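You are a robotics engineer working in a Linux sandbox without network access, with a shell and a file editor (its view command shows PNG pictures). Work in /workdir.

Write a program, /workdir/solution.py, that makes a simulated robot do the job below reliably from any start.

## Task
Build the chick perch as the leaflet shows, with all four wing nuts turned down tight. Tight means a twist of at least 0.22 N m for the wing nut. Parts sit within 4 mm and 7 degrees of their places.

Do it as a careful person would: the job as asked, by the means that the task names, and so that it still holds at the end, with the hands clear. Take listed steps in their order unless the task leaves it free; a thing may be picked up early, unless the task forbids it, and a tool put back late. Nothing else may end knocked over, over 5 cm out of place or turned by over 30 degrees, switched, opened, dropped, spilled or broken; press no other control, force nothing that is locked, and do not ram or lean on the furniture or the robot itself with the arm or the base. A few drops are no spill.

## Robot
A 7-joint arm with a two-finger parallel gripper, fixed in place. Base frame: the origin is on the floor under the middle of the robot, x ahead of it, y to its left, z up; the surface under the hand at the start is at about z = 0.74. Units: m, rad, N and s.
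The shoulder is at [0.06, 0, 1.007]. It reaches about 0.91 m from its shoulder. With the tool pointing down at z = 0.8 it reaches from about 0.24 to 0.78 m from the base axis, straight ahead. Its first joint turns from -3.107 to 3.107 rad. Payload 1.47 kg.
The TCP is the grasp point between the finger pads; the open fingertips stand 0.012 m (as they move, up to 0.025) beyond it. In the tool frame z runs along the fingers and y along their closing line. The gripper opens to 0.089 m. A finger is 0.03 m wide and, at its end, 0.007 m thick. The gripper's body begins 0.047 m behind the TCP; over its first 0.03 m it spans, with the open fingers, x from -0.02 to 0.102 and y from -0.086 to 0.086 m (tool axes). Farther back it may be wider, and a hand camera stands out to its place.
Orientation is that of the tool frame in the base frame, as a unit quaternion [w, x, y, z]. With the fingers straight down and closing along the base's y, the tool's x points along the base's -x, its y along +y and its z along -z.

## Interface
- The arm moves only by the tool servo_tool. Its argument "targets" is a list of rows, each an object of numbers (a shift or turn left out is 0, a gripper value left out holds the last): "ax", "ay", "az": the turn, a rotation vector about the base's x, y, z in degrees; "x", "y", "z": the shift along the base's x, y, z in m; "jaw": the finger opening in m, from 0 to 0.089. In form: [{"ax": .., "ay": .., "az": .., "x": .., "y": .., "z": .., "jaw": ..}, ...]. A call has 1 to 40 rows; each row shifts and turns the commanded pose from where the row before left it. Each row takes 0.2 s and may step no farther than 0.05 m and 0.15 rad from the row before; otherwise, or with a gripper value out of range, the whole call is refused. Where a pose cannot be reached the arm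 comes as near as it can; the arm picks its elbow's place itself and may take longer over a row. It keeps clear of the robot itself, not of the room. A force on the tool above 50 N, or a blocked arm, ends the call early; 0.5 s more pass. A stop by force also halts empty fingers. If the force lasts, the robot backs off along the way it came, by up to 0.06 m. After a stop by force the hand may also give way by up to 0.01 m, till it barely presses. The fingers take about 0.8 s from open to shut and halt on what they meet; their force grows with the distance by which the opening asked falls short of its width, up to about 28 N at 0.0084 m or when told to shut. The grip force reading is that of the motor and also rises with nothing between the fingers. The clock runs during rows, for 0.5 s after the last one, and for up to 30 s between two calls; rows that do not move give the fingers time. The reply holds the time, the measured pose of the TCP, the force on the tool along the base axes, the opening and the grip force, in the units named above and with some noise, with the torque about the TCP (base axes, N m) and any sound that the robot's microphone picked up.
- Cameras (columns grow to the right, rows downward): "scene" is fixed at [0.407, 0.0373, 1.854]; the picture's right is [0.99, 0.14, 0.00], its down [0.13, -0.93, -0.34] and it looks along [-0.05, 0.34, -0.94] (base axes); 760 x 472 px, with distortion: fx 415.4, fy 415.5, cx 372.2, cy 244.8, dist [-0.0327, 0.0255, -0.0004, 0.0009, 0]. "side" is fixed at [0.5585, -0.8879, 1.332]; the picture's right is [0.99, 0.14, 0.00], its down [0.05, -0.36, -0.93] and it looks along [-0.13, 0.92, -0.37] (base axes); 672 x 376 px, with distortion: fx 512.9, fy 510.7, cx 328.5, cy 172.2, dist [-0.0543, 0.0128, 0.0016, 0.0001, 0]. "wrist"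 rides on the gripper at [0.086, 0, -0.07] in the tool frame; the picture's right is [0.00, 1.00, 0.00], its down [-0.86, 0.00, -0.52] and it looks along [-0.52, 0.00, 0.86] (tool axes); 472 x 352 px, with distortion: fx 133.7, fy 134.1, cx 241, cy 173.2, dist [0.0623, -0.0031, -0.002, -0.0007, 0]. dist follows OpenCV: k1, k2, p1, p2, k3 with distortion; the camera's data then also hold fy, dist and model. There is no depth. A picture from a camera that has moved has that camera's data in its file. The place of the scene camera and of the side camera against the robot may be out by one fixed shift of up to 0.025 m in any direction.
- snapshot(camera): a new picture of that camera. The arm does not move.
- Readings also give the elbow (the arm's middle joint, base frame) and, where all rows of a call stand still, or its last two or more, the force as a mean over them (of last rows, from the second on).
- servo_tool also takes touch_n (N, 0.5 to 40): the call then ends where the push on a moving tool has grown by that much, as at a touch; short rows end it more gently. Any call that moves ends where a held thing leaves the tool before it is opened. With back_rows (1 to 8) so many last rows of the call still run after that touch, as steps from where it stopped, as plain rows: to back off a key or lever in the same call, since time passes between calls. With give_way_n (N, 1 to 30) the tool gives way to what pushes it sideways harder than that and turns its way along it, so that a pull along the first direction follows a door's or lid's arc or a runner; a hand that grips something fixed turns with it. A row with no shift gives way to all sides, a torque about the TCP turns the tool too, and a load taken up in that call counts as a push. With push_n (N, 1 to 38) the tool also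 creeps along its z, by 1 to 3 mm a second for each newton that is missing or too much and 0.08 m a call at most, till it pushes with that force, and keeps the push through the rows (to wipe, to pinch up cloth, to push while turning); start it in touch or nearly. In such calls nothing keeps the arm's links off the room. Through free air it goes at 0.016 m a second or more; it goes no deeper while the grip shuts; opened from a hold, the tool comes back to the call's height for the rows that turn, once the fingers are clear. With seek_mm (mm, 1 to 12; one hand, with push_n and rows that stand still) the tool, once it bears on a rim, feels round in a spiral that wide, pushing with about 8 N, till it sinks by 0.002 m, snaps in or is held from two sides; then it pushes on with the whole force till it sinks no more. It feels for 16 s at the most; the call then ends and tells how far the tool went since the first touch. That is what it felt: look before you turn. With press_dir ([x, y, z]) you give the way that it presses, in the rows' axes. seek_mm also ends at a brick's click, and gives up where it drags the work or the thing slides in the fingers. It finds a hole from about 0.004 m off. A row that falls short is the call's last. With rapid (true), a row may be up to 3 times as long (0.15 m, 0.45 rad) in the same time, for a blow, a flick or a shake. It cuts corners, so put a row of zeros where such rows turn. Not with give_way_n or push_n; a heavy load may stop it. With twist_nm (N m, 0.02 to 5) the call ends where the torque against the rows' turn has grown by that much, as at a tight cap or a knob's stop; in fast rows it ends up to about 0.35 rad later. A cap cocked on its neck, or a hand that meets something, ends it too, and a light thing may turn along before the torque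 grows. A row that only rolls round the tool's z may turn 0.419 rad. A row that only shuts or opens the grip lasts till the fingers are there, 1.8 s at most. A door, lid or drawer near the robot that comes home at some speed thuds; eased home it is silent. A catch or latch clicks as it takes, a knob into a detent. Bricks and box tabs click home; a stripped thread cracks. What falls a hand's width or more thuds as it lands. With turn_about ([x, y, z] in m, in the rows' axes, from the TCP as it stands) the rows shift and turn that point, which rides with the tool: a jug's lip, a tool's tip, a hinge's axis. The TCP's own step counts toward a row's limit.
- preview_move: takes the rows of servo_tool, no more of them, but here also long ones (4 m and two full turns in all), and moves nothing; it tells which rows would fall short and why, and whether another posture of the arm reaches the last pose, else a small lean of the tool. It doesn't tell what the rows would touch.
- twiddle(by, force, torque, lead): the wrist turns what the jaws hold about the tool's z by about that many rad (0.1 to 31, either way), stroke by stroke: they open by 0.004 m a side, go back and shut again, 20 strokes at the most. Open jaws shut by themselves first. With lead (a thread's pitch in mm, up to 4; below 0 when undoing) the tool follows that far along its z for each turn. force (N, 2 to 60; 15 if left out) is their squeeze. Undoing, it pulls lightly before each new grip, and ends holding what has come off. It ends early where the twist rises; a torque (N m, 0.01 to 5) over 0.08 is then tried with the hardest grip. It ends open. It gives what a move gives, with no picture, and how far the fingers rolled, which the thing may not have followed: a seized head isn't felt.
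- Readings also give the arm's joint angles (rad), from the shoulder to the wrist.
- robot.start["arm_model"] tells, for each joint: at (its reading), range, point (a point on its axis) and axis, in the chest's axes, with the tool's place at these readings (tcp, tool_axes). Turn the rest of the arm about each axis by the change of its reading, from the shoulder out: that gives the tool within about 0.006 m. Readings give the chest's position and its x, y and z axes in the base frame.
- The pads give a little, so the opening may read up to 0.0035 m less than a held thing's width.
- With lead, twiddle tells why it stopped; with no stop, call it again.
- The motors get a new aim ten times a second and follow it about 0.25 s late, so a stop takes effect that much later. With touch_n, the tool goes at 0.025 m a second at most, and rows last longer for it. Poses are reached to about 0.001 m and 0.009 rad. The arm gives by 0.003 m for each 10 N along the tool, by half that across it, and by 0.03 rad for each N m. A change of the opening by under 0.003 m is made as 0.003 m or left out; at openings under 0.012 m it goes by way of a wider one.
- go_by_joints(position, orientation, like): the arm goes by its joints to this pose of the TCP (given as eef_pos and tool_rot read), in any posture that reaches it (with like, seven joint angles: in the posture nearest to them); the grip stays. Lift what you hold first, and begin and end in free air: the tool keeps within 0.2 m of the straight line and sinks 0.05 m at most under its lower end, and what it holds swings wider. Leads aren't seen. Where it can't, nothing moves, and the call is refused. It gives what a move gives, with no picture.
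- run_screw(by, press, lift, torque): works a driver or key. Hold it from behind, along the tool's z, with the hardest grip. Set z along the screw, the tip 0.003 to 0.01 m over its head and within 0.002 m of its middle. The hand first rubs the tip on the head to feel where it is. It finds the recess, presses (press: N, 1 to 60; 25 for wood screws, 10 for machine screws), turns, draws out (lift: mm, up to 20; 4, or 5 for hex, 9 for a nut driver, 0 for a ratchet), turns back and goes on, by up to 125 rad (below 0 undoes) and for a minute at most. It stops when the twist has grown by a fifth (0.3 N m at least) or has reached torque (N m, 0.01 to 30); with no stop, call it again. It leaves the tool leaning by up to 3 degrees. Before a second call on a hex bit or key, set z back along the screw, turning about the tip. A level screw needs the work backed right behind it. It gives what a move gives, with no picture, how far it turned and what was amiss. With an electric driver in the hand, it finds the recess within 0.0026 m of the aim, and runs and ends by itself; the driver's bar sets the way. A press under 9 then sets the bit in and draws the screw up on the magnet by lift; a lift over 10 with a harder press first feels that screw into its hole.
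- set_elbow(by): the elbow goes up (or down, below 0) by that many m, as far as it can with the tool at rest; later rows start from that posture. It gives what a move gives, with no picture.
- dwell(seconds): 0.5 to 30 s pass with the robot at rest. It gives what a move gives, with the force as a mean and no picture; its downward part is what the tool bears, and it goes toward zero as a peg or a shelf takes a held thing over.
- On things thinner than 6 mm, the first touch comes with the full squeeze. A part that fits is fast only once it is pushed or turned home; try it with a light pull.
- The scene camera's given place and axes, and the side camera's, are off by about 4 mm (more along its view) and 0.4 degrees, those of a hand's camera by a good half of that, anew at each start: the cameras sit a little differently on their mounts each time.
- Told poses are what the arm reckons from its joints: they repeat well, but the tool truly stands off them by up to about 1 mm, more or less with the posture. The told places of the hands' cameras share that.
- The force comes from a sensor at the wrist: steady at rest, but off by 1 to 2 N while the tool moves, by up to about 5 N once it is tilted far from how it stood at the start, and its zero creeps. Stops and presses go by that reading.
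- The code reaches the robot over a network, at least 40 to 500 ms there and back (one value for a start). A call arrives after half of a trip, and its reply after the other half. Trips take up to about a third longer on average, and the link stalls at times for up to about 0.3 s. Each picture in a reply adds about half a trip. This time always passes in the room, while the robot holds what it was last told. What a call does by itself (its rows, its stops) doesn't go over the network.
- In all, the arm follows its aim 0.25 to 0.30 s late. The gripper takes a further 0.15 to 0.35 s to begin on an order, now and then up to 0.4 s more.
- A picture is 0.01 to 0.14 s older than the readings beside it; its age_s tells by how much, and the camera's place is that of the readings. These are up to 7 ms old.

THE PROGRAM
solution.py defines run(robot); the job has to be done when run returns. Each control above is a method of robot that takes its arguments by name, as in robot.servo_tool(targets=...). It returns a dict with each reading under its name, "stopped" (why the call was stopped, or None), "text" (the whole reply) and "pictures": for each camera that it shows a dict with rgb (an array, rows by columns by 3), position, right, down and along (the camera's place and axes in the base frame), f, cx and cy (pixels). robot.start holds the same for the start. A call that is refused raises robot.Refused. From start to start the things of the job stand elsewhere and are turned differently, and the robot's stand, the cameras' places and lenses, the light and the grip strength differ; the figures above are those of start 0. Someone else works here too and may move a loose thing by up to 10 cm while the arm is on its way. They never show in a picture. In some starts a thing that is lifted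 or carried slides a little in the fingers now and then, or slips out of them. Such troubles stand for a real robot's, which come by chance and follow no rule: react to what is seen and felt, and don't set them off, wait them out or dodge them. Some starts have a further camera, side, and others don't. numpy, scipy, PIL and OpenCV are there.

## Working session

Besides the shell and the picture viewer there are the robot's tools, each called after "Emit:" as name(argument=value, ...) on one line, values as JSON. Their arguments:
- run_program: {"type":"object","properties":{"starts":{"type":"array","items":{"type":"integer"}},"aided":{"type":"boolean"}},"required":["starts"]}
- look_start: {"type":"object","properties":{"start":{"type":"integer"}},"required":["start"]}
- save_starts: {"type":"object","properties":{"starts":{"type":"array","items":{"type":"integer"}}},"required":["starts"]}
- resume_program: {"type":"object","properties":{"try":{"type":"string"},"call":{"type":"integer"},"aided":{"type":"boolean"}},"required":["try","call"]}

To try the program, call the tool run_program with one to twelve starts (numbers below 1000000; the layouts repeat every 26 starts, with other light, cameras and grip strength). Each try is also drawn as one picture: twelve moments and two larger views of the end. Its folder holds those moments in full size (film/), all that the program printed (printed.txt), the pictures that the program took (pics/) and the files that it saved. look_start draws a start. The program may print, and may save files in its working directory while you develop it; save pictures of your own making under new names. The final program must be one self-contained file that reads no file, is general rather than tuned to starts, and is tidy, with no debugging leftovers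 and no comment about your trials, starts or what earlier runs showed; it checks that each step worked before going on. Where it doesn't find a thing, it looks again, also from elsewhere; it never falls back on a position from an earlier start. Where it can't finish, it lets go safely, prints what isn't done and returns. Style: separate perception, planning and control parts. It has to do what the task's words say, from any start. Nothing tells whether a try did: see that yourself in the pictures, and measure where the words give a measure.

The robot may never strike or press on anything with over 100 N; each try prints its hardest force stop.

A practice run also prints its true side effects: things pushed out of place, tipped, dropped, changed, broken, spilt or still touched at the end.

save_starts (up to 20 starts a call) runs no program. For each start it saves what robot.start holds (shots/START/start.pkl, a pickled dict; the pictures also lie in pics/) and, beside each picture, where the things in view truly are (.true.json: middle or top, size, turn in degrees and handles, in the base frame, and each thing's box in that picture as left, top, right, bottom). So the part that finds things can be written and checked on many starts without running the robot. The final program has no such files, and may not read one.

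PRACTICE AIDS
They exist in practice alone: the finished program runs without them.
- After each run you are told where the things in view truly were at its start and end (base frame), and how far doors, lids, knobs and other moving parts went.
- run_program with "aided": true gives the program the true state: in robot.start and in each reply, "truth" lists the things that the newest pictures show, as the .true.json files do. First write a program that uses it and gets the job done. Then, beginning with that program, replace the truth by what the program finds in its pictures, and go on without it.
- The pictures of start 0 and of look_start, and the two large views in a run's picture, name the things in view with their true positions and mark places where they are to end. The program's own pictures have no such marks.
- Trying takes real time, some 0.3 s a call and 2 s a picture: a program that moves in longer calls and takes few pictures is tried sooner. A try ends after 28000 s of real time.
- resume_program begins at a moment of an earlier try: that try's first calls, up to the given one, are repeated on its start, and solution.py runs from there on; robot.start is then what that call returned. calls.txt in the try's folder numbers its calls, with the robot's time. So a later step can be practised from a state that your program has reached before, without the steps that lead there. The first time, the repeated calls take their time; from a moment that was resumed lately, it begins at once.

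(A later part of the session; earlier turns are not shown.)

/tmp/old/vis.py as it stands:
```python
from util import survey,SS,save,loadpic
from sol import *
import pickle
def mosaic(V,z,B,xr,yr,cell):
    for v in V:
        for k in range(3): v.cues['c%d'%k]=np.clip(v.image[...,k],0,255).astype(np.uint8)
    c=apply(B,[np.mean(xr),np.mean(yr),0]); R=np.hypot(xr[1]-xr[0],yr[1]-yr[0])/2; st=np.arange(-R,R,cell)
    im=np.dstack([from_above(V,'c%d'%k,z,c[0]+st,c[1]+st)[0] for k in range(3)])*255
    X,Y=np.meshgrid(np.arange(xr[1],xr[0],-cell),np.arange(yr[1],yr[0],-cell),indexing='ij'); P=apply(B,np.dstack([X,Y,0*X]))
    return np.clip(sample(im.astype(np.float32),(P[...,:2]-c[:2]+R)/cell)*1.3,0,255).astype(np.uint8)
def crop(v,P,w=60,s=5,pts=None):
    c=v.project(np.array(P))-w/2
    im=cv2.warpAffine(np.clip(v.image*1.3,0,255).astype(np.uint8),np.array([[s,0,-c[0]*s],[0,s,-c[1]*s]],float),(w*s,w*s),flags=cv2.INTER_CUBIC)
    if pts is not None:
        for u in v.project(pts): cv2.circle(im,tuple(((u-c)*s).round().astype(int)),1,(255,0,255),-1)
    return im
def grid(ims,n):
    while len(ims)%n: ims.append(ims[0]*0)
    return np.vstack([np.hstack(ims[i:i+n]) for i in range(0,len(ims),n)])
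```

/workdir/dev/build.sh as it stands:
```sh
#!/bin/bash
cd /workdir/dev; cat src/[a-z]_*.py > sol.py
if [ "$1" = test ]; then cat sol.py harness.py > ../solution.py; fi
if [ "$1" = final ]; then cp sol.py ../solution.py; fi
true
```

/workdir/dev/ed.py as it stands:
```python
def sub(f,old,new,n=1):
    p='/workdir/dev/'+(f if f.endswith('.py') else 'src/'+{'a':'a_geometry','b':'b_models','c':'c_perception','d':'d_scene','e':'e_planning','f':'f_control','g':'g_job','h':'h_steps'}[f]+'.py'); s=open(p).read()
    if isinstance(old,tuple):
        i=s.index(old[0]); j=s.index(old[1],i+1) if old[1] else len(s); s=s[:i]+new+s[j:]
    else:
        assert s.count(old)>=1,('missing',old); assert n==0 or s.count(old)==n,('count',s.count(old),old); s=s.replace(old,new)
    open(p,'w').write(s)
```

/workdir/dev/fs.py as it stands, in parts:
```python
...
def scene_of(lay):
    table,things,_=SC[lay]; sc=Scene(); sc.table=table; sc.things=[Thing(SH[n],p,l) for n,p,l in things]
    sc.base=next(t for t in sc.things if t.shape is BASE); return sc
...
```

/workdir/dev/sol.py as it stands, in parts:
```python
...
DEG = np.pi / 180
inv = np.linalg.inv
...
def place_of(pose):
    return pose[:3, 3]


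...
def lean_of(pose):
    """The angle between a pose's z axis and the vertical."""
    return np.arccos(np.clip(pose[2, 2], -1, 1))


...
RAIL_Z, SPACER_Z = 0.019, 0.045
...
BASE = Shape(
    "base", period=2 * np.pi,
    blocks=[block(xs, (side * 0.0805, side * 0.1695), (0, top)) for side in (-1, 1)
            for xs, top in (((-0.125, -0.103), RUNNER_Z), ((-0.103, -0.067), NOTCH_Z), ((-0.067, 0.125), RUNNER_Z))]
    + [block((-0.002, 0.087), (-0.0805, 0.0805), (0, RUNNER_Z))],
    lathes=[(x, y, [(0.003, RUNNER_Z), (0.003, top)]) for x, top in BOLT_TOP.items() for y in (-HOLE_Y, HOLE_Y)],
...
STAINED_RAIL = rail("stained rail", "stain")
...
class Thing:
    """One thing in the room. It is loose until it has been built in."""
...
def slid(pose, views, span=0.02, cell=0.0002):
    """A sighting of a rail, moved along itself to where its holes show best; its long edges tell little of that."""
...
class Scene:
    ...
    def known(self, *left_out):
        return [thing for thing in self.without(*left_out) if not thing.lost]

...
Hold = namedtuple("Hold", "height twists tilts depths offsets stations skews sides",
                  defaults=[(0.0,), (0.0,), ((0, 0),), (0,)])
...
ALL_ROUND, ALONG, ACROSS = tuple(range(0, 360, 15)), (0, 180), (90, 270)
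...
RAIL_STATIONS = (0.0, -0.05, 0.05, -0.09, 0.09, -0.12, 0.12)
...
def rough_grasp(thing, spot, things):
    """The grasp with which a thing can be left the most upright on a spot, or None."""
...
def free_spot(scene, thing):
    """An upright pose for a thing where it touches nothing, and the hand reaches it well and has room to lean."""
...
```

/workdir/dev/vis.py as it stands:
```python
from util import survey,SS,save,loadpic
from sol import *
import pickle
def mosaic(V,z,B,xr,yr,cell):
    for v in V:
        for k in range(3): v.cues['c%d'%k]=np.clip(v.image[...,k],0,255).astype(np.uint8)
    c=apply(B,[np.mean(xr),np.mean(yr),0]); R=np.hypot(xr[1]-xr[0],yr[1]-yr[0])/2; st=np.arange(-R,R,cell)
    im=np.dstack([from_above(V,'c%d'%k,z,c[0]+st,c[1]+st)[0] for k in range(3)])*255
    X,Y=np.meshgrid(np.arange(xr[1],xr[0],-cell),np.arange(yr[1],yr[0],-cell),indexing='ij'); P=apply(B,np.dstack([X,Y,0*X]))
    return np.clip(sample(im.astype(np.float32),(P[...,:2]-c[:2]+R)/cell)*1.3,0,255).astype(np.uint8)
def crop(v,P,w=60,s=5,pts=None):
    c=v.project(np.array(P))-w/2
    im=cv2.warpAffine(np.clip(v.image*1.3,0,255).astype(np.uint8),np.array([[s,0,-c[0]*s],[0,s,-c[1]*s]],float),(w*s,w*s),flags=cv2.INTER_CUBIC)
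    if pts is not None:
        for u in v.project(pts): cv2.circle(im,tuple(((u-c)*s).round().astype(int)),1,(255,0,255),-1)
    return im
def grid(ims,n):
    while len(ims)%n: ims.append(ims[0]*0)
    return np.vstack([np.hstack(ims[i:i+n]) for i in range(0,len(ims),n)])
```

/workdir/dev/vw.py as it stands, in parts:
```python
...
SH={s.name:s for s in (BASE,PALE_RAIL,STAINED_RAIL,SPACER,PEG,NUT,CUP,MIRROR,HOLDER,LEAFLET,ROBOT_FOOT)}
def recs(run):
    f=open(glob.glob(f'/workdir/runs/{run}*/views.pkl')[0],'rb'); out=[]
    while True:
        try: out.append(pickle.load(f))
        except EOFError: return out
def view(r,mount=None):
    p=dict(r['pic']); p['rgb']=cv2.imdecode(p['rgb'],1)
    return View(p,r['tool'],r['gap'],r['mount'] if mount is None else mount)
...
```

```bash
cd /workdir/dev; grep -n -i -E "setback|view (9[5-9]|10[0-9])|set_down|drop|lost" ../runs/046_start269/log.txt | head -50; OMP_NUM_THREADS=1 python3 vw.py 046_start269 102 104 106 108
```

```text
141:!! SETBACK the pale rail slipped out of the fingers
594:!! SETBACK the stained rail slipped out of the fingers
610:    view 95 #336
612:    view 96 #338
614:    view 97 #340
618:    view 98 #342
625:    view 99 #345
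633:  > set_down t=710
637:    view 100 #354
650:    view 101 #364
657:    view 102 #367
665:!! SETBACK the fingers did not close well on the stained rail
677:    view 103 #378
679:    view 104 #380
681:    view 105 #382
684:    view 106 #385
686:    view 107 #387
690:    view 108 #389
694:!! SETBACK the stained rail cannot be got at
706:    view 109 #395
723:!! SETBACK the stained rail cannot be got at
753:!! SETBACK the stained rail slipped out of the fingers
868:!! SETBACK the stained rail cannot be got at
896:!! SETBACK the stained rail cannot be got at
924:!! SETBACK the stained rail cannot be got at
952:!! SETBACK the stained rail cannot be got at
980:!! SETBACK the stained rail cannot be got at
1008:!! SETBACK the stained rail cannot be got at
1036:!! SETBACK the stained rail cannot be got at
1064:!! SETBACK the stained rail cannot be got at
```

View /workdir/v/a.png

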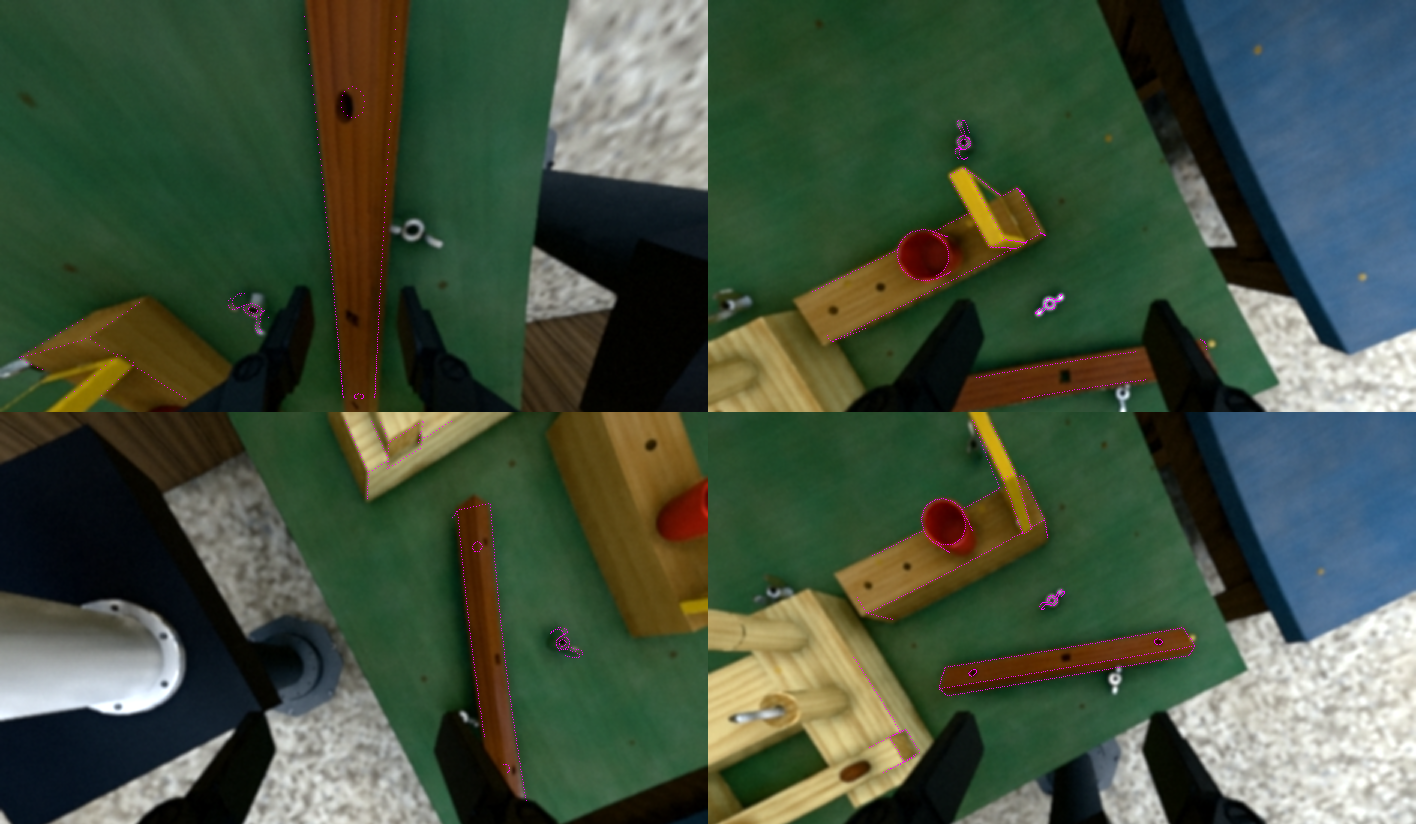

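```bash
cd /workdir/dev; sed -n 590,700p ../runs/046_start269/log.txt | cut -c1-220; cat harness.py
```

```text
  > present base   t=639
!! CHAOS stained rail 15 24
      #325 servo 24 [ -24.5 -327.4  119.5   88.5]   -> [537.  244.4 934.8] F [-0.81, 0.14, 0.27] T [-0.02, -0.12, -0.01] g 0.0 q [ 17  14  11  -3 -41] chaos 
      #326 servo 3 [0. 0. 0. 0.]   -> [537.  244.4 934.8] F [-0.81, 0.15, 0.27] T [-0.04, -0.12, -0.02] g 0.0 q [ 17  14  11  -3 -41]  
!! SETBACK the stained rail slipped out of the fingers
  > recover  t=647
      #327 servo 10 [ 0.  0. 40.  0.]  {'touch_n': 6} -> [536.6 243.9 975. ] F [-0.8, 0.2, 0.1] T [-0.05, -0.13, -0.01] g 0.0 q [ 17  12  11  -2 -41]  
      #328 servo 15 [-138.1  -70.7  115.6  -43.4]   -> [ 399.2  173.7 1090. ] F [-0.95, -0.03, 0.18] T [-0.03, -0.13, -0.02] g 0.0 q [ 15 -19  10   3  -3]  
      #329 servo 2 [0. 0. 0. 0.] [0.089]  -> [ 399.2  173.6 1090.2] F [-0.69, 0.09, 0.24] T [-0.04, -0.11, -0.02] g 0.0887 q [ 15 -19  10   3  -3]  
      #330 go_by 0 [0. 0. 0. 0.]  {'position': [0.41607550440618574, 0.18223675579278845, 1.09], 'orientation': [5.952761003738557e-17, 0.972159647644219, 0.23431948167463124, 1.43479301605352e-17], 'like': [0.4730370044
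  > hang_rail   t=656
  > fetch stained rail   t=656
    grasp cost 1.2 open 50 lean 12
  > locate stained rail t=656
  > hunt stained rail  t=656
      #331 servo 19 [  42.6   59.1 -177.4  -46.8]   -> [458.2 241.  912.3] F [-0.39, 0.16, -0.08] T [-0.01, -0.1, 0.0] g 0.0887 q [ 22  -1  12 -11  61]  
    view 93 #332
      #333 servo 24 [179.  -30.1   0.   89.9]   -> [637.8 210.9 912.1] F [-0.29, 0.23, -0.08] T [-0.02, -0.09, -0.02] g 0.0887 q [  6  27  13   2 -53]  
    view 94 #334
      #335 servo 18 [-206.3  112.7  -18.3  -28. ]   -> [430.8 324.5 893.8] F [-0.55, 0.14, 0.31] T [-0.06, -0.09, -0.04] g 0.0887 q [17 -3 24  3 -2]  
    view 95 #336
      #337 servo 8 [ -79.5 -188.7    0.   -16.2]   -> [351.9 135.1 894. ] F [-1.11, -0.31, 0.11] T [-0.04, -0.08, -0.03] g 0.0887 q [ 19 -43  12  19 -12]  
    view 96 #338
      #339 servo 20 [244.4 -97.4   0.   73.4]   -> [596.1  37.6 893.9] F [-0.53, 0.28, -0.16] T [-0.07, -0.12, -0.06] g 0.0887 q [  12   24  -22   38 -125]  
    view 97 #340
    spot stained rail []
    SEARCH stained rail score 0.51 at [525.6 246.6 795.1] lean 90 err[-0.4 -0.4  0.1] yaw0.3 tilt90
      #341 servo 22 [-108.7  188.6   80.7  -70.3]   -> [487.7 226.7 974.9] F [-0.57, 0.04, 0.39] T [0.0, -0.09, -0.01] g 0.0887 q [ 30 -14  -3  -1   0]  
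    view 98 #342
    fit stained rail 1 score 0.68 moved [-0.4  0.3  0. ] [0.3 0.7 0.1] err[-0.8 -0.1  0.2] yaw0.4 tilt90
    fit stained rail 1 score 0.68 moved [ 0. -0.  0.] [ 0. -0.  0.] err[-0.8 -0.1  0.2] yaw0.4 tilt90
    grasp cost 0.5 open 35 lean 1
  > take stained rail   t=693
      #343 servo 1 [0. 0. 0. 0.] [0.035]  -> [487.  226.6 975.1] F [-0.49, -0.03, 0.28] T [-0.02, -0.06, -0.02] g 0.0352 q [ 30 -14  -2  -1   1]  
      #344 servo 15 [  38.4   20.3 -113.    37.1]   -> [525.6 247.  862. ] F [-0.39, 0.19, -0.14] T [-0.04, -0.11, -0.01] g 0.0352 q [ 34  18  -6   3 -41]  
    view 99 #345
    fit stained rail 2 score 0.72 moved [ 0.   1.  -0.1] [ 0.5  2.9 -0. ] err[-0.7  0.9  0.1] yaw0.4 tilt90
    fit stained rail 1 score 0.69 moved [ 0.  -0.  -0.1] [ 0.  0. -0.] err[-0.6  0.8  0.1] yaw0.4 tilt90
      #346 servo 2 [ 1.6  0.7  0.  -0. ]   -> [528.4 247.3 862.5] F [-0.7, 0.2, 0.3] T [-0.03, -0.12, -0.01] g 0.0352 q [ 32  20  -6   5 -43]  
      #347 servo 2 [-0.2  0.  -0.  -0. ]   -> [527.9 247.2 861.7] F [-0.8, 0.2, 0.2] T [-0.04, -0.15, -0.02] g 0.0352 q [ 32  20  -6   5 -43]  
      #348 servo 13 [ -0.4   0.2 -36.7   0. ]  {'touch_n': 4} -> [527.7 247.2 825.2] F [-0.6, 0.0, 0.2] T [-0.02, -0.11, -0.01] g 0.0352 q [ 32  23  -5   6 -43]  
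      #349 servo 1 [0. 0. 0. 0.] [0.0]  -> [527.8 247.3 825.5] F [-0.55, 0.06, 0.49] T [-0.08, -0.09, 0.0] g 0.0192 q [ 32  23  -5   6 -43]  
      #350 servo 6 [-0. -0. 25.  0.]  {'touch_n': 8} -> [527.4 247.2 850.5] F [-0.5, 0.0, -0.9] T [-0.03, -0.1, -0.01] g 0.0192 q [ 32  21  -5   5 -43]  
  > set_down t=710
      #351 servo 40 [ -73.3 -388.2   34.6 -141.9]   -> [ 454.  -140.8  884.9] F [-0.5, 0.1, -0.7] T [-0.02, -0.04, -0.01] g 0.0192 q [ 20 -18 -38  24  36]  
      #352 servo 12 [-42.  -46.8 -84.4 -21.8]   -> [ 411.7 -187.5  800.3] F [-0.71, -0.6, -0.91] T [0.03, -0.01, 0.03] g 0.0192 q [  82  -35 -116   11   47]  
      #353 set_e 0 [0. 0. 0. 0.]  {'by': 0.1} -> [ 412.1 -187.3  800.5] F [-0.6, -0.1, -0.5] T [0.01, -0.01, 0.03] g 0.0192 q [ 128  -18 -168  -18   82]  
    view 100 #354
    fit stained rail 1 score 0.79 moved [ 0.  -0.6  0.7] [ 0.  -0.6  0.1] err[-1.3  1.4 -0.1] yaw1.1 tilt46
      #355 servo 2 [ 0.1  0.1  0.  -0.5]   -> [ 412.  -187.4  800.2] F [-0.6, -0.2, -0.7] T [0.01, -0.03, 0.02] g 0.0192 q [ 129  -18 -167  -15   81]  
      #356 servo 20 [  0.   0. -29.   0.]  {'touch_n': 2} -> [ 412.8 -187.8  781. ] F [-0.8, 0.0, -0.5] T [0.05, -0.06, 0.03] g 0.0192 q [ 115  -27 -152   -8   70] stopped in row 17: the force on the tool changed by as m
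  > let_go t=729
      #357 servo 1 [0. 0. 0. 0.] [0.030199999999999998]  -> [ 411.8 -187.8  781.1] F [-0.64, -0.1, -0.16] T [0.01, -0.03, 0.01] g 0.0295 q [ 115  -27 -152   -8   70]  
      #358 servo 9 [-29.1   9.1  30.3   0. ]  {'touch_n': 5} -> [ 382.9 -178.6  811.6] F [-0.2, -0.2, 0.3] T [0.02, 0.0, 0.02] g 0.0295 q [ 107  -14 -149  -16   77]  
  > locate stained rail t=733
      #359 servo 1 [0. 0. 0. 0.] [0.089]  -> [ 383.1 -178.8  811.6] F [-0.36, -0.23, 0.2] T [0.01, -0.03, 0.03] g 0.0887 q [ 107  -14 -149  -16   77]  
      #360 servo 27 [  9.4  -5.7 279.   71. ]   -> [ 392.8 -183.9 1090.9] F [-0.81, -0.03, 0.16] T [-0.01, -0.11, -0.01] g 0.0887 q [-35 -19   5   2  -2]  
      #361 servo 2 [0. 0. 0. 0.] [0.089]  -> [ 392.8 -183.9 1090.8] F [-0.63, -0.15, 0.07] T [0.01, -0.1, 0.0] g 0.0887 q [-35 -19   5   2  -2]  
      #362 go_by 0 [0. 0. 0. 0.]  {'position': [0.4101036458415616, -0.1934617201630504, 1.09], 'orientation': [5.929205471807562e-17, 0.9683127373436496, -0.24974075097598314, -1.5292210564969698e-17], 'like': [-0.50482
      #363 servo 16 [ -16.2   19.7 -168.7    1.4]   -> [ 393.5 -173.2  921.3] F [-0.26, -0.33, 0.19] T [0.02, -0.06, 0.03] g 0.0887 q [-28 -31   0  -1   1]  
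    view 101 #364
    fit stained rail 1 score 0.42 moved [-4.1 -0.2  0. ] [ 0.   0.  -0.9] err[-0.5 -4.  -8.5] yaw-0.4 tilt38
    spot stained rail [0.35]
    grasp cost 0.1 open 50 lean 0
  > take stained rail   t=748
      #365 servo 1 [0. 0. 0. 0.] [0.05]  -> [ 393.6 -173.2  921.5] F [-0.53, -0.2, 0.4] T [0.02, -0.04, 0.03] g 0.05 q [-28 -31   0  -1   1]  
      #366 servo 21 [  25.6  -50.7 -115.3  -77.9]   -> [ 419.7 -224.2  806.1] F [-0.24, -0.34, -0.02] T [0.01, -0.1, -0.01] g 0.05 q [-42   8  10  -3  78]  
    view 102 #367
    fit stained rail 2 score 0.42 moved [ 2.1 -0.5 -0.2] [-0.   0.  -0.1] err[-1.  -3.9 -8.7] yaw-0.5 tilt38
    fit stained rail 1 score 0.43 moved [-0.  -0.1 -0. ] [ 0. -0.  0.] err[ 0.1 -0.3 -8.7] yaw-0.5 tilt38
      #368 servo 2 [-0.   1.8  0.  -0.1]   -> [ 419.6 -222.4  806.3] F [-0.6, -0.2, 0.4] T [0.0, -0.1, -0.01] g 0.05 q [-42   7  10  -3  79]  
      #369 servo 13 [  0.    0.  -38.4   0. ]  {'touch_n': 4} -> [ 419.5 -222.6  766.8] F [-0.6, -0.4, 0.4] T [0.04, -0.1, -0.01] g 0.05 q [-41  14   9  -5  80]  
      #370 servo 1 [0. 0. 0. 0.] [0.0]  -> [ 419.4 -222.6  766.9] F [-0.8, -0.16, 0.67] T [-0.08, -0.07, -0.03] g 0.038 q [-41  14   9  -5  80]  
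      #371 servo 1 [0. 0. 0. 0.] [0.05]  -> [ 419.5 -222.6  766.9] F [-0.64, -0.24, 0.38] T [0.02, -0.09, 0.0] g 0.05 q [-41  14   9  -5  80]  
      #372 servo 8 [ 0.  -0.  38.2  0. ]  {'touch_n': 8} -> [ 419.4 -222.4  805.6] F [-0.6, -0.2, 0.2] T [0.01, -0.11, -0.02] g 0.05 q [-41   7  10  -2  78]  
!! SETBACK the fingers did not close well on the stained rail
  > recover  t=765
      #373 servo 10 [ 0.  0. 40.  0.]  {'touch_n': 6} -> [ 419.5 -222.1  845.8] F [-0.7, -0.2, 0.3] T [0.01, -0.12, -0.02] g 0.05 q [-41   2  10  -1  77]  
      #374 servo 26 [-36.4  23.  244.4  76.8]   -> [ 383.3 -199.  1090.2] F [-0.54, -0.27, 0.33] T [0.03, -0.07, -0.01] g 0.05 q [-34 -19   2   1  -1]  
      #375 servo 2 [0. 0. 0. 0.] [0.089]  -> [ 383.4 -199.  1090.2] F [-0.5, -0.3, 0.45] T [0.02, -0.1, -0.01] g 0.0887 q [-34 -19   2   1  -1]  
      #376 go_by 0 [0. 0. 0. 0.]  {'position': [0.40067056014832264, -0.20962721542831236, 1.09], 'orientation': [5.891805533726707e-17, 0.9622048639377185, -0.27232664176425464, -1.667519750795712e-17], 'like': [-0.5516
  > hang_rail   t=776
  > fetch stained rail   t=776
    grasp cost 1.2 open 50 lean 12
  > locate stained rail t=776
  > hunt stained rail  t=776
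      #377 servo 18 [  -9.5   35.1 -195.7    3.9]   -> [ 390.8 -174.4  894.1] F [-0.34, -0.47, 0.6] T [0.05, -0.05, 0.03] g 0.0887 q [-28 -27   1   1  -1]  
    view 103 #378
      #379 servo 7 [132.5 -69.8   0.    0. ]   -> [ 523.3 -244.5  893.9] F [-0.18, -0.49, 0.38] T [0.03, -0.07, 0.03] g 0.0887 q [-28   3   1   0   0]  
    view 104 #380
      #381 servo 9 [-67.3 188.2   0.   19.7]   -> [455.9 -56.3 894. ] F [-0.88, -0.02, 0.47] T [0.04, -0.07, 0.02] g 0.0887 q [-12 -21   6   6  -5]  
    view 105 #382
      #383 servo 18 [-179.7 -106.9    0.    69.8]   -> [ 277.  -163.1  893.8] F [-0.77, -0.15, 0.49] T [-0.01, -0.07, -0.03] g 0.0887 q [  -6  -37  -49   -1 -108]  
      #384 set_e 0 [0. 0. 0. 0.]  {'by': 0.1} -> [ 276.9 -163.1  894.1] F [-0.5, -0.1, 0.7] T [-0.05, -0.07, -0.04] g 0.0887 q [ -27  -28  -28   14 -122]  
    view 106 #385
      #386 servo 18 [  53.7 -132.4    0.  -109.3]   -> [ 330.9 -295.5  894.2] F [-0.62, -0.43, 0.57] T [0.05, -0.06, 0.04] g 0.0887 q [-56 -21  12  14 -10]  
    view 107 #387
    spot stained rail [0.44]
    SEARCH stained rail score 0.62 at [ 428.8 -193.4  757.6] lean 38 err[-0.2  0.6 -0.4] yaw-0.3 tilt37
      #388 servo 13 [ 60.3 121.7  44.2  19.8]   -> [ 390.7 -173.6  937.9] F [-0.55, 0.01, 0.58] T [0.03, -0.07, 0.02] g 0.0887 q [-41 -36  16  19 -13]  
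    view 108 #389
    fit stained rail 1 score 0.74 moved [ 0.2  0.1 -0.5] [-0.1  0.9 -0. ] err[ 0.   0.6 -0.9] yaw-0.4 tilt37
    fit stained rail 1 score 0.74 moved [-0.  -0.2 -0.2] [ 0. -0. -0.] err[ 0.   0.6 -1.1] yaw-0.4 tilt37
  > drag_out stained rail t=808
!! SETBACK the stained rail cannot be got at
  > recover  t=808
      #390 servo 10 [ 0.  0. 40.  0.]  {'touch_n': 6} -> [ 390.9 -174.1  978.1] F [-0.4, -0.2, 0.7] T [0.03, -0.03, 0.01] g 0.0887 q [-43 -40  16  18 -13]  
      #391 servo 14 [  5.6  -3.4 111.6  -0.1]   -> [ 396.5 -177.4 1089.8] F [-0.83, -0.06, 0.57] T [0.0, -0.12, -0.01] g 0.0887 q [-48 -20  17   6  -5]  
      #392 servo 2 [0.  0.  0.2 0. ] [0.089]  -> [ 396.4 -177.4 1089.8] F [-0.7, -0.1, 0.6] T [0.0, -0.11, -0.01] g 0.0887 q [-48 -20  17   6  -5]  
      #393 go_by 0 [0. 0. 0. 0.]  {'position': [0.41381659404819554, -0.18658461291364414, 1.09], 'orientation': [5.94386188447961e-17, 0.9707063111777138, -0.24026913542890943, -1.4712241381845793e-17], 'like': [-0.4852
  > hang_rail   t=821


# ---- test harness (not part of the program) ----
import pickle as _pk, time as _time, traceback as _tb
np.set_printoptions(precision=1, suppress=True, linewidth=200)
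_log = open('log.txt', 'w'); _vf = open('views.pkl', 'wb'); _S = dict(n=0, calls=0, truth=[], b=None, clock=0)
_NAMES = {'spacer': 'round spacer', 'peg': 'wooden peg', 'cup': 'treat cup', 'mirror': 'small mirror'}
def L(*a): print(*a, file=_log, flush=True)
def _true(shape, pose):
    c = apply(pose, [0, 0, shape.height / 2]); n = _NAMES.get(shape.name, shape.name)
    ts = [t for t in _S['truth'] if t['name'] == n]
    if not ts: return ''
    t = min(ts, key=lambda t: norm(np.array(t['centre']) - c)); e = (c - t['centre']) * 1e3
    if norm(e) > 60: return 'notruth'
    dy = (yaw_of(pose) / DEG - t['yaw'] + 90) % 180 - 90 if shape.period else 0
    return f"err{e} yaw{dy:.1f} tilt{t['tilt']}"
CHAOS = {}
_C = dict(rng=None, seen={}, plan=None)
def _chaos(robot, name, kw):
    b = _S['b']
    if not CHAOS or name != 'servo_tool' or not b or not b.held or len(kw) > 1 or len(kw['targets']) < 9: return None
    if _C['rng'] is None:
        _C['rng'] = np.random.default_rng(int(np.asarray(robot.start['pictures']['wrist']['rgb'], int).sum()))
        _C['plan'] = {k: set(_C['rng'].permutation(n)[:m]) for k, (n, m) in CHAOS.items()}
    nm = b.held.shape.name; seen = _C['seen'].setdefault(nm, [])
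    if b.held in seen or _S.get('in') != 'present': return None
    seen.append(b.held)
    if len(seen) - 1 not in _C['plan'].get(nm, ()): return None
    rows = kw['targets']; k = int(_C['rng'].integers(1, len(rows) - 4))
    L('!! CHAOS', nm, k, len(rows)); print('drop', nm)
    rows = [dict(r) for r in rows[:k + 3]]; rows[k]['jaw'] = min(0.089, b.arm.gap + 0.03)
    robot.servo_tool(targets=rows); r = dict(robot.servo_tool(targets=[{'jaw': 0.0}])); r['stopped'] = 'chaos'; _S['calls'] += 1
    return r
class _Proxy:
    def __init__(s, r): s.r = r; s.start = r.start; s.Refused = r.Refused
    def __getattr__(s, name):
        def call(**kw):
            r = _chaos(s.r, name, kw) or getattr(s.r, name)(**kw); _S['calls'] += 1
            if 'truth' in r and name == 'snapshot': _S['truth'] = r['truth']
            if 'eef_pos' in r:
                _S['clock'] = r['clock']
                rows = kw.get('targets', []); tot = np.array([sum(x.get(k, 0) for x in rows) for k in ('x', 'y', 'z', 'az')]) * [1e3, 1e3, 1e3, 1]
                L('      #%d' % _S['calls'], name[:5], len(rows), tot, [x['jaw'] for x in rows if 'jaw' in x] or '', {k: v for k, v in kw.items() if k != 'targets'} or '',
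                  '->', np.array(r['eef_pos']) * 1e3, 'F', r.get('mean force', r['contact_force']), 'T', r['wrist_torque'], 'g', r['finger_gap'], 'q', np.round(np.array(r['joint angles'])[[0, 1, 2, 4, 6]] / DEG).astype(int),
                  str(r['stopped'] or '')[:60], ' | '.join(l[:90] for l in r['text'].split('\n') if 'sound' in l or 'heard' in l or 'short' in l))
            if name == 'snapshot':
                p = dict(r['pictures']['wrist']); p['rgb'] = cv2.imencode('.png', p['rgb'])[1]; b = _S['b']
                _pk.dump(dict(pic=p, tool=b.arm.tool, gap=b.arm.gap, mount=b.arm.mount, truth=r.get('truth'), call=_S['calls'],
                              things=[(t.shape.name, t.pose, t.loose) for t in b.scene.things], held=b.held and (b.held.shape.name, b.grip)), _vf); _vf.flush()
                L('    view', _S['n'], '#%d' % _S['calls']); _S['n'] += 1
            return r
        return call
_fit = fit
def fit(shape, pose, views, things, spread, *a, **k):
    r = _fit(shape, pose, views, things, spread, *a, **k); piv = k.get('pivot'); piv = pose if piv is None else piv
    d = inv(piv) @ r.pose @ inv(pose) @ piv
    if not _S.get('quiet'): L('    fit', shape.name, len(views), 'score %.2f' % r.score, 'moved', place_of(d) * 1e3, turn_between(np.eye(4), d) / DEG, _true(shape, r.pose))
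    return r
_sightings = Scene.sightings
def _s2(self, shape, *a, **k):
    r = _sightings(self, shape, *a, **k); L('    spot', shape.name, [round(float(x.score), 2) for x in r[:8]]); return r
Scene.sightings = _s2
def _wrap(cls, name):
    f = getattr(cls, name)
    def g(self, *a, **k):
        L('  >', name, *[getattr(x, 'name', None) or getattr(getattr(x, 'shape', None), 'name', '') for x in a], 't=%.0f' % _S['clock'])
        _S['in'] = name
        try: return f(self, *a, **k)
        except Setback as e:
            if not getattr(e, 'told', 0): e.told = 1; L('!! SETBACK', e); print('#%d' % _S['calls'], str(e).replace('the ', '')[:44])
            raise
    setattr(cls, name, g)
for _n in ('take', 'let_go', 'set_down', 'locate', 'hunt', 'drag_out', 'fetch', 'present', 'work_in', 'confirm', 'thread_on', 'run_down', 'recover', 'survey', 'lay_pale_rail', 'set_peg', 'set_spacer', 'hang_rail', 'screw_nut', 'plug'):
    _wrap(Builder, _n)
_transfer = transfer
def transfer(*a, **k):
    g = _transfer(*a, **k)
    if g is not None: L('    grasp cost %.1f open %.0f lean %.0f' % (g.cost, g.opening * 1e3, np.arccos(min(1, -g.tool[2, 2])) / DEG))
    return g
def _quiet(cls, name, tag):
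    f = getattr(cls, name)
    def g(self, thing, *a, **k):
        _S['quiet'] = 1; r = f(self, thing, *a, **k); _S['quiet'] = 0
        L('    ' + tag, thing.shape.name, 'score %.2f' % r.score, 'at', apply(r.pose, thing.shape.middle) * 1e3, 'lean %.0f' % (lean_of(r.pose) / DEG),
          *(['off', (place_of(r.pose) - place_of(a[0])) * 1e3, len(a[2])] if tag == 'SEAT' else []), _true(thing.shape, r.pose))
        return r
    setattr(cls, name, g)
_quiet(Scene, 'over_seat', 'SEAT'); _quiet(Scene, 'search', 'SEARCH')
_gone = Scene.gone_from
def _g2(self, view):
    r = _gone(self, view)
    for t in r: L('!! GONE', t.shape.name, _true(t.shape, t.pose))
    return r
Scene.gone_from = _g2
_binit = Builder.__init__
def _b2(self, robot): _binit(self, robot); _S['b'] = self
Builder.__init__ = _b2
_run = run
def run(robot):
    t0 = _time.process_time()
    try: _run(_Proxy(robot))
    except Exception: L(_tb.format_exc()); print(_tb.format_exc()[-700:])
    print('cpu %.0f s, views %d, calls %d' % (_time.process_time() - t0, _S['n'], _S['calls']))
```

```bash
cd /workdir/dev; OMP_NUM_THREADS=1 python3 - <<'E'
from vw import *
R=recs('046_start269')
prev=None
for i,r in enumerate(R[:110]):
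    n=[(tuple(np.round(p[:2,3],3)),l) for nm,p,l in r['things'] if 'nut' in nm]
    s=str([(float(a[0]),float(a[1]),l) for a,l in n])
    if s!=prev: print(i,s)
    prev=s
E
ls ../runs/046_start269; grep -i nut ../runs/046_start269/printed.txt | head -20
```

```text
0 []
34 [(0.722, -0.217, True), (0.676, 0.091, True), (0.513, -0.215, True), (0.649, 0.201, True)]
calls.txt
film
film.png
log.txt
pics
printed.txt
solution.py
views.pkl
```

```bash
cd /workdir/dev; OMP_NUM_THREADS=1 python3 - <<'E'
from vw import *
R=recs('046_start269')
seen={}
for i,r in enumerate(R[:110]):
    for t in r['truth'] or []:
        if 'nut' in t['name']:
            k=(round(t['centre'][0],2),round(t['centre'][1],2))
            seen.setdefault(k,[]).append(i)
for k,v in seen.items(): print(k,v[0],v[-1],len(v))
E
sed -n 1,12p ../runs/046_start269/printed.txt; grep -n -E "spot wing|GONE" ../runs/046_start269/log.txt | head
```

```text
(0.38, -0.24) 0 109 110
(0.68, 0.09) 0 109 110
(0.72, -0.22) 0 109 110
drop pale rail
#89 pale rail slipped out of fingers
drop stained rail
#326 stained rail slipped out of fingers
#372 fingers did not close well on stained rail
#389 stained rail cannot be got at
#406 stained rail cannot be got at
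drop stained rail
#423 stained rail slipped out of fingers
#499 stained rail cannot be got at
#516 stained rail cannot be got at
#533 stained rail cannot be got at
116:    spot wing nut [0.19, 0.15, 0.11]
```

```bash
cd /workdir/dev; cat > e1.py <<'E'
from ed import sub
sub('e', """stations=RAIL_STATIONS, sides=(90, -90))]),""", """stations=RAIL_STATIONS, sides=(90, -90)),
        Hold(RAIL_Z / 2, ALONG, (0, 15, -15), (0.008,), stations=RAIL_STATIONS, sides=(30, -30))]),""")
E
python3 e1.py; ./build.sh; cat fs.py | head -30; OMP_NUM_THREADS=1 python3 - <<'E'
from vw import *
from fs import scene_of
R=recs('046_start269'); r=R[109]
sc=scene_of(269%26)
sc.things=[Thing(SH[n],p,l) for n,p,l in r['things']]
sc.base=[t for t in sc.things if t.shape is BASE][0]
for t in sc.things:
    if t.shape is STAINED_RAIL:
        print(t.middle, lean_of(t.pose)/DEG)
        g=rough_grasp(t, free_spot(sc,t), sc.known(t)); print(g and (g.cost,g.width,g.opening,g.tool[2,:3]))
E
grep -n -B32 -A12 "hole is not" ../runs/046_start262/log.txt | cut -c1-200
```

```text
from vw import *
import time
SC=pickle.load(open('scenes.pkl','rb'))
def scene_of(lay):
    table,things,_=SC[lay]; sc=Scene(); sc.table=table; sc.things=[Thing(SH[n],p,l) for n,p,l in things]
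    sc.base=next(t for t in sc.things if t.shape is BASE); return sc
if __name__=='__main__':
  t0=time.time()
  for lay in sorted(SC):
    sc=scene_of(lay); row=[]
    for sh in (PALE_RAIL,STAINED_RAIL,PEG,MIRROR,NUT):
        t=sc.loose(sh)[0]; sp=free_spot(sc,t)
        row.append('%4.0f'%(1e3*distances(apply(sp,sh.skin),sc.known(t),0.08).min()))
    print(lay,*row,end=' | ')
  print(time.time()-t0)
[ 0.42901877 -0.19337311  0.75711504] 38.667863350741754
(np.float64(1.4589323193199206), np.float64(0.0389), np.float64(0.055), array([ 0.00212828,  0.15070322, -0.98857676]))
[0.48748783 0.63814046 0.74904539] 0.0
(np.float64(1.2990683809389294), np.float64(0.034), np.float64(0.05), array([-9.24392261e-13,  1.14875107e-13, -1.00000000e+00]))
385-    SEARCH pale rail score 0.03 at [391.5 254.2 798.1] lean 85 notruth
386-      #295 servo 13 [159.8 298.4   0.   29.3]   -> [707.  178.5 893.9] F [-0.08, -0.05, 0.07] T [0.0, -0.07, 0.01] g 0.0889 q [ 28  28 -14  14 -10]  
387-    view 123 #296
388-      #297 servo 7 [144.4  39.8   0.    0. ]   -> [851.2 218.5 894.5] F [-0.06, -0.09, 0.3] T [0.03, -0.04, 0.02] g 0.0889 q [ 20  65 -12  13  -4]  
389-    view 124 #298
390-      #299 servo 7 [-181.    96.3    0.    11.8]   -> [670.2 315.1 894.4] F [-0.94, -0.14, 0.24] T [-0.03, -0.06, -0.02] g 0.0889 q [36 30 -9 10 -7]  
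391-    view 125 #300
392-      #301 servo 8 [-107.8 -176.     0.   -11.8]   -> [562.4 138.9 894.4] F [-0.49, -0.56, 0.11] T [0.0, -0.03, 0.01] g 0.0889 q [ 36   3 -21   4  -3]  
393-    view 126 #302
394-      #303 servo 8 [182.7 -95.8   0.  -11.8]   -> [745.7  42.6 894.3] F [0.08, -0.22, 0.02] T [-0.03, -0.04, -0.01] g 0.0889 q [ 19  31 -17  19 -13]  
395-    view 127 #304
396-    spot pale rail []
397-    SEARCH pale rail score 0.04 at [536.4 308.6 818.1] lean 14 notruth
398-      #305 servo 31 [-523.3  410.    63.1   66.8]   -> [221.7 452.6 957.1] F [-0.52, -0.06, 0.3] T [-0.02, -0.04, -0.03] g 0.0889 q [ 63 -13   8   4  -2]  
399-    view 128 #306
400-    fit pale rail 1 score 1.00 moved [ 2.9 -0.1 -0.3] [ 0.  -0.  -1.1] err[-0.5  1.1 -1.6] yaw-0.0 tilt180
401-    spot pale rail [0.76]
402-    grasp cost 0.7 open 50 lean 0
403-  > take pale rail   t=825
404-      #307 servo 1 [0. 0. 0. 0.] [0.05]  -> [221.9 452.6 957. ] F [-0.34, -0.06, 0.15] T [-0.03, -0.04, -0.03] g 0.0499 q [ 63 -12   8   4  -3]  
405-      #308 servo 14 [  14.7   40.6 -115.6   16. ]   -> [237.1 493.5 841.7] F [-0.31, 0.07, 0.13] T [0.0, -0.05, 0.0] g 0.0499 q [ 66  19   4  -1 -16]  
406-    view 129 #309
407-    fit pale rail 2 score 0.97 moved [ 0.7 -0.1 -0.3] [ 0.  -0.  -0.1] err[-0.6  0.6 -1.9] yaw-0.1 tilt180
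408-    fit pale rail 1 score 0.94 moved [-0.1 -0.1 -0.1] [ 0. -0. -0.] err[-0.7  0.3 -2. ] yaw-0.1 tilt180
409-      #310 servo 2 [-0.2 -1.1  0.  -0.1]   -> [236.8 492.6 842. ] F [-0.2, 0.0, 0.3] T [-0.03, -0.04, 0.0] g 0.0499 q [ 66  19   4  -1 -16]  
410-      #311 servo 13 [  0.    0.  -38.5   0. ]  {'touch_n': 4} -> [236.5 492.  802.6] F [-0.8, -0.1, 0.4] T [-0.01, -0.12, 0.01] g 0.0499 q [ 66  23   4  -2 -15]  
411-      #312 servo 1 [0. 0. 0. 0.] [0.0]  -> [236.4 492.2 803.2] F [-0.88, -0.17, 0.52] T [0.01, -0.08, 0.02] g 0.0341 q [ 66  23   4  -2 -15]  
412-      #313 servo 5 [ 0.  0. 25.  0.]  {'touch_n': 8} -> [237.  492.4 827.8] F [-0.6, 0.1, -1.0] T [-0.04, -0.08, 0.0] g 0.0341 q [ 66  20   5  -2 -15]  
413-  > present base   t=841
414-      #314 servo 21 [  32.6 -151.6   10.8   48.3]   -> [269.1 340.3 838.4] F [-0.43, -0.01, -0.86] T [0.01, -0.1, 0.01] g 0.0341 q [ 55  -1   3   0 -76]  
415-    view 130 #315
416-    fit pale rail 1 score 0.95 moved [ 0.   0.9 -0.3] [-0.  -0.1 -0.1] err[-0.2  0.9 -3. ] yaw-0.1 tilt180
417:!! SETBACK the rail's hole is not where it seemed to be
418-  > recover  t=846
419-      #316 servo 10 [ 0.  0. 40.  0.]  {'touch_n': 6} -> [269.3 340.8 878.4] F [-0.5, -0.3, -1.0] T [0.01, -0.08, 0.02] g 0.0341 q [ 55  -6   3   0 -77]  
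420-  > set_down t=850
421-      #317 servo 25 [-131.4  254.9  -91.1  -92.5]   -> [137.8 595.2 787.6] F [-0.51, -0.1, -0.76] T [0.0, -0.08, 0.01] g 0.0341 q [80 37  4 -3 42]  
422-    view 131 #318
423-    fit pale rail 1 score 1.00 moved [-0.  -0.5 -0.1] [ 0.  0. -0.] err[-0.8 -0.  -2.8] yaw-0.1 tilt180
424-      #319 servo 2 [ 0.3 -0.3  0.  -0.1]   -> [137.8 595.3 787.4] F [-0.3, -0.2, -0.6] T [0.01, -0.04, 0.02] g 0.0341 q [80 37  3 -3 42]  
425-      #320 servo 19 [  0.    0.  -27.9   0. ]  {'touch_n': 2} -> [138.2 595.5 764.8] F [-0.1, -0.6, 1.7] T [-0.19, 0.18, 0.05] g 0.0341 q [80 40  3 -3 42] stopped in row 18: the force on the tool 
426-  > let_go t=863
427-      #321 servo 1 [0. 0. 0. 0.] [0.0451]  -> [138.2 595.7 764.8] F [-0.3, -0.07, 0.42] T [-0.01, -0.05, 0.01] g 0.0452 q [80 40  3 -3 42]  
428-      #322 servo 6 [ 0.  -0.  27.5  0. ]  {'touch_n': 5} -> [138.1 594.9 792.8] F [-0.4, -0.4, 0.4] T [0.03, -0.07, 0.01] g 0.0452 q [79 37  4 -3 42]  
429-      #323 servo 24 [ -28.5 -218.4  297.8   39.9]   -> [ 110.3  377.3 1090.5] F [-0.51, -0.49, 0.09] T [-0.02, -0.06, 0.0] g 0.0452 q [ 77 -19   4   1  -1]  
```

```bash
cd /workdir/dev; grep -n -E "SEARCH|CHAOS|SETBACK" ../runs/046_start262/log.txt | cut -c1-150 | head -24; OMP_NUM_THREADS=1 python3 - <<'E'
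from vw import *
R=recs('046_start262')
for i in (130,131,134,135,136):
    r=R[i]
    if r['held']:
        v=view(r); p=r['tool']@r['held'][1]; s=slid(p,[v],0.002); s2=slid(p,[v]); print(i,s.score,s2.score,place_of(inv(p)@s2.pose))
E
OMP_NUM_THREADS=1 python3 vw.py 046_start262 128 129 130 131
```

```text
151:!! CHAOS pale rail 10 26
154:!! SETBACK the pale rail slipped out of the fingers
177:    SEARCH pale rail score 0.30 at [236.4 492.9 786. ] lean 0 err[-0.6  0.9 -1. ] yaw-0.0 tilt180
191:    SEARCH pale rail score 0.34 at [236.7 492.  786.1] lean 0 err[-0.3 -0.  -0.9] yaw-0.1 tilt180
204:    SEARCH pale rail score 0.26 at [236.4 493.5 785.7] lean 0 err[-0.6  1.5 -1.3] yaw-0.0 tilt180
216:    SEARCH pale rail score 0.24 at [236.  492.2 785.6] lean 0 err[-1.   0.2 -1.4] yaw-0.2 tilt180
228:    SEARCH pale rail score 0.25 at [236.2 493.1 785.9] lean 0 err[-0.8  1.1 -1.1] yaw-0.1 tilt180
241:    SEARCH pale rail score 0.29 at [237.  493.5 785.6] lean 0 err[-0.   1.5 -1.4] yaw0.2 tilt180
256:    SEARCH pale rail score 0.31 at [236.3 493.3 785.7] lean 0 err[-0.7  1.3 -1.3] yaw-0.1 tilt180
268:    SEARCH pale rail score 0.23 at [231.7 444.7 802.5] lean 57 err[ -5.3 -47.3  15.5] yaw5.5 tilt180
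280:    SEARCH pale rail score 0.27 at [236.7 492.8 785.6] lean 0 err[-0.3  0.8 -1.4] yaw-0.1 tilt180
295:    SEARCH pale rail score 0.17 at [235.9 492.5 783.1] lean 3 err[-1.1  0.5 -3.9] yaw-0.1 tilt180
308:    SEARCH pale rail score 0.27 at [236.7 493.2 785.7] lean 0 err[-0.3  1.2 -1.3] yaw-0.0 tilt180
324:    SEARCH pale rail score 0.04 at [514.5 365.7 777.9] lean 30 notruth
336:    SEARCH pale rail score 0.05 at [381.1 448.  783.8] lean 15 notruth
348:    SEARCH pale rail score 0.07 at [ 92.1 654.  750.1] lean 52 notruth
360:    SEARCH pale rail score 0.04 at [  1.  740.2 765.6] lean 54 notruth
372:    SEARCH pale rail score 0.02 at [558.1 350.9 822.7] lean 35 notruth
385:    SEARCH pale rail score 0.03 at [391.5 254.2 798.1] lean 85 notruth
397:    SEARCH pale rail score 0.04 at [536.4 308.6 818.1] lean 14 notruth
417:!! SETBACK the rail's hole is not where it seemed to be
447:    SEARCH pale rail score 0.83 at [138.9 597.1 747.3] lean 0 
868:!! CHAOS stained rail 18 26
871:!! SETBACK the stained rail slipped out of the fingers
130 0.0 0.0 [ 4.85722573e-17  5.55111512e-17 -1.11022302e-16]
131 0.0 0.0 [-1.11022302e-16  0.00000000e+00  0.00000000e+00]
```

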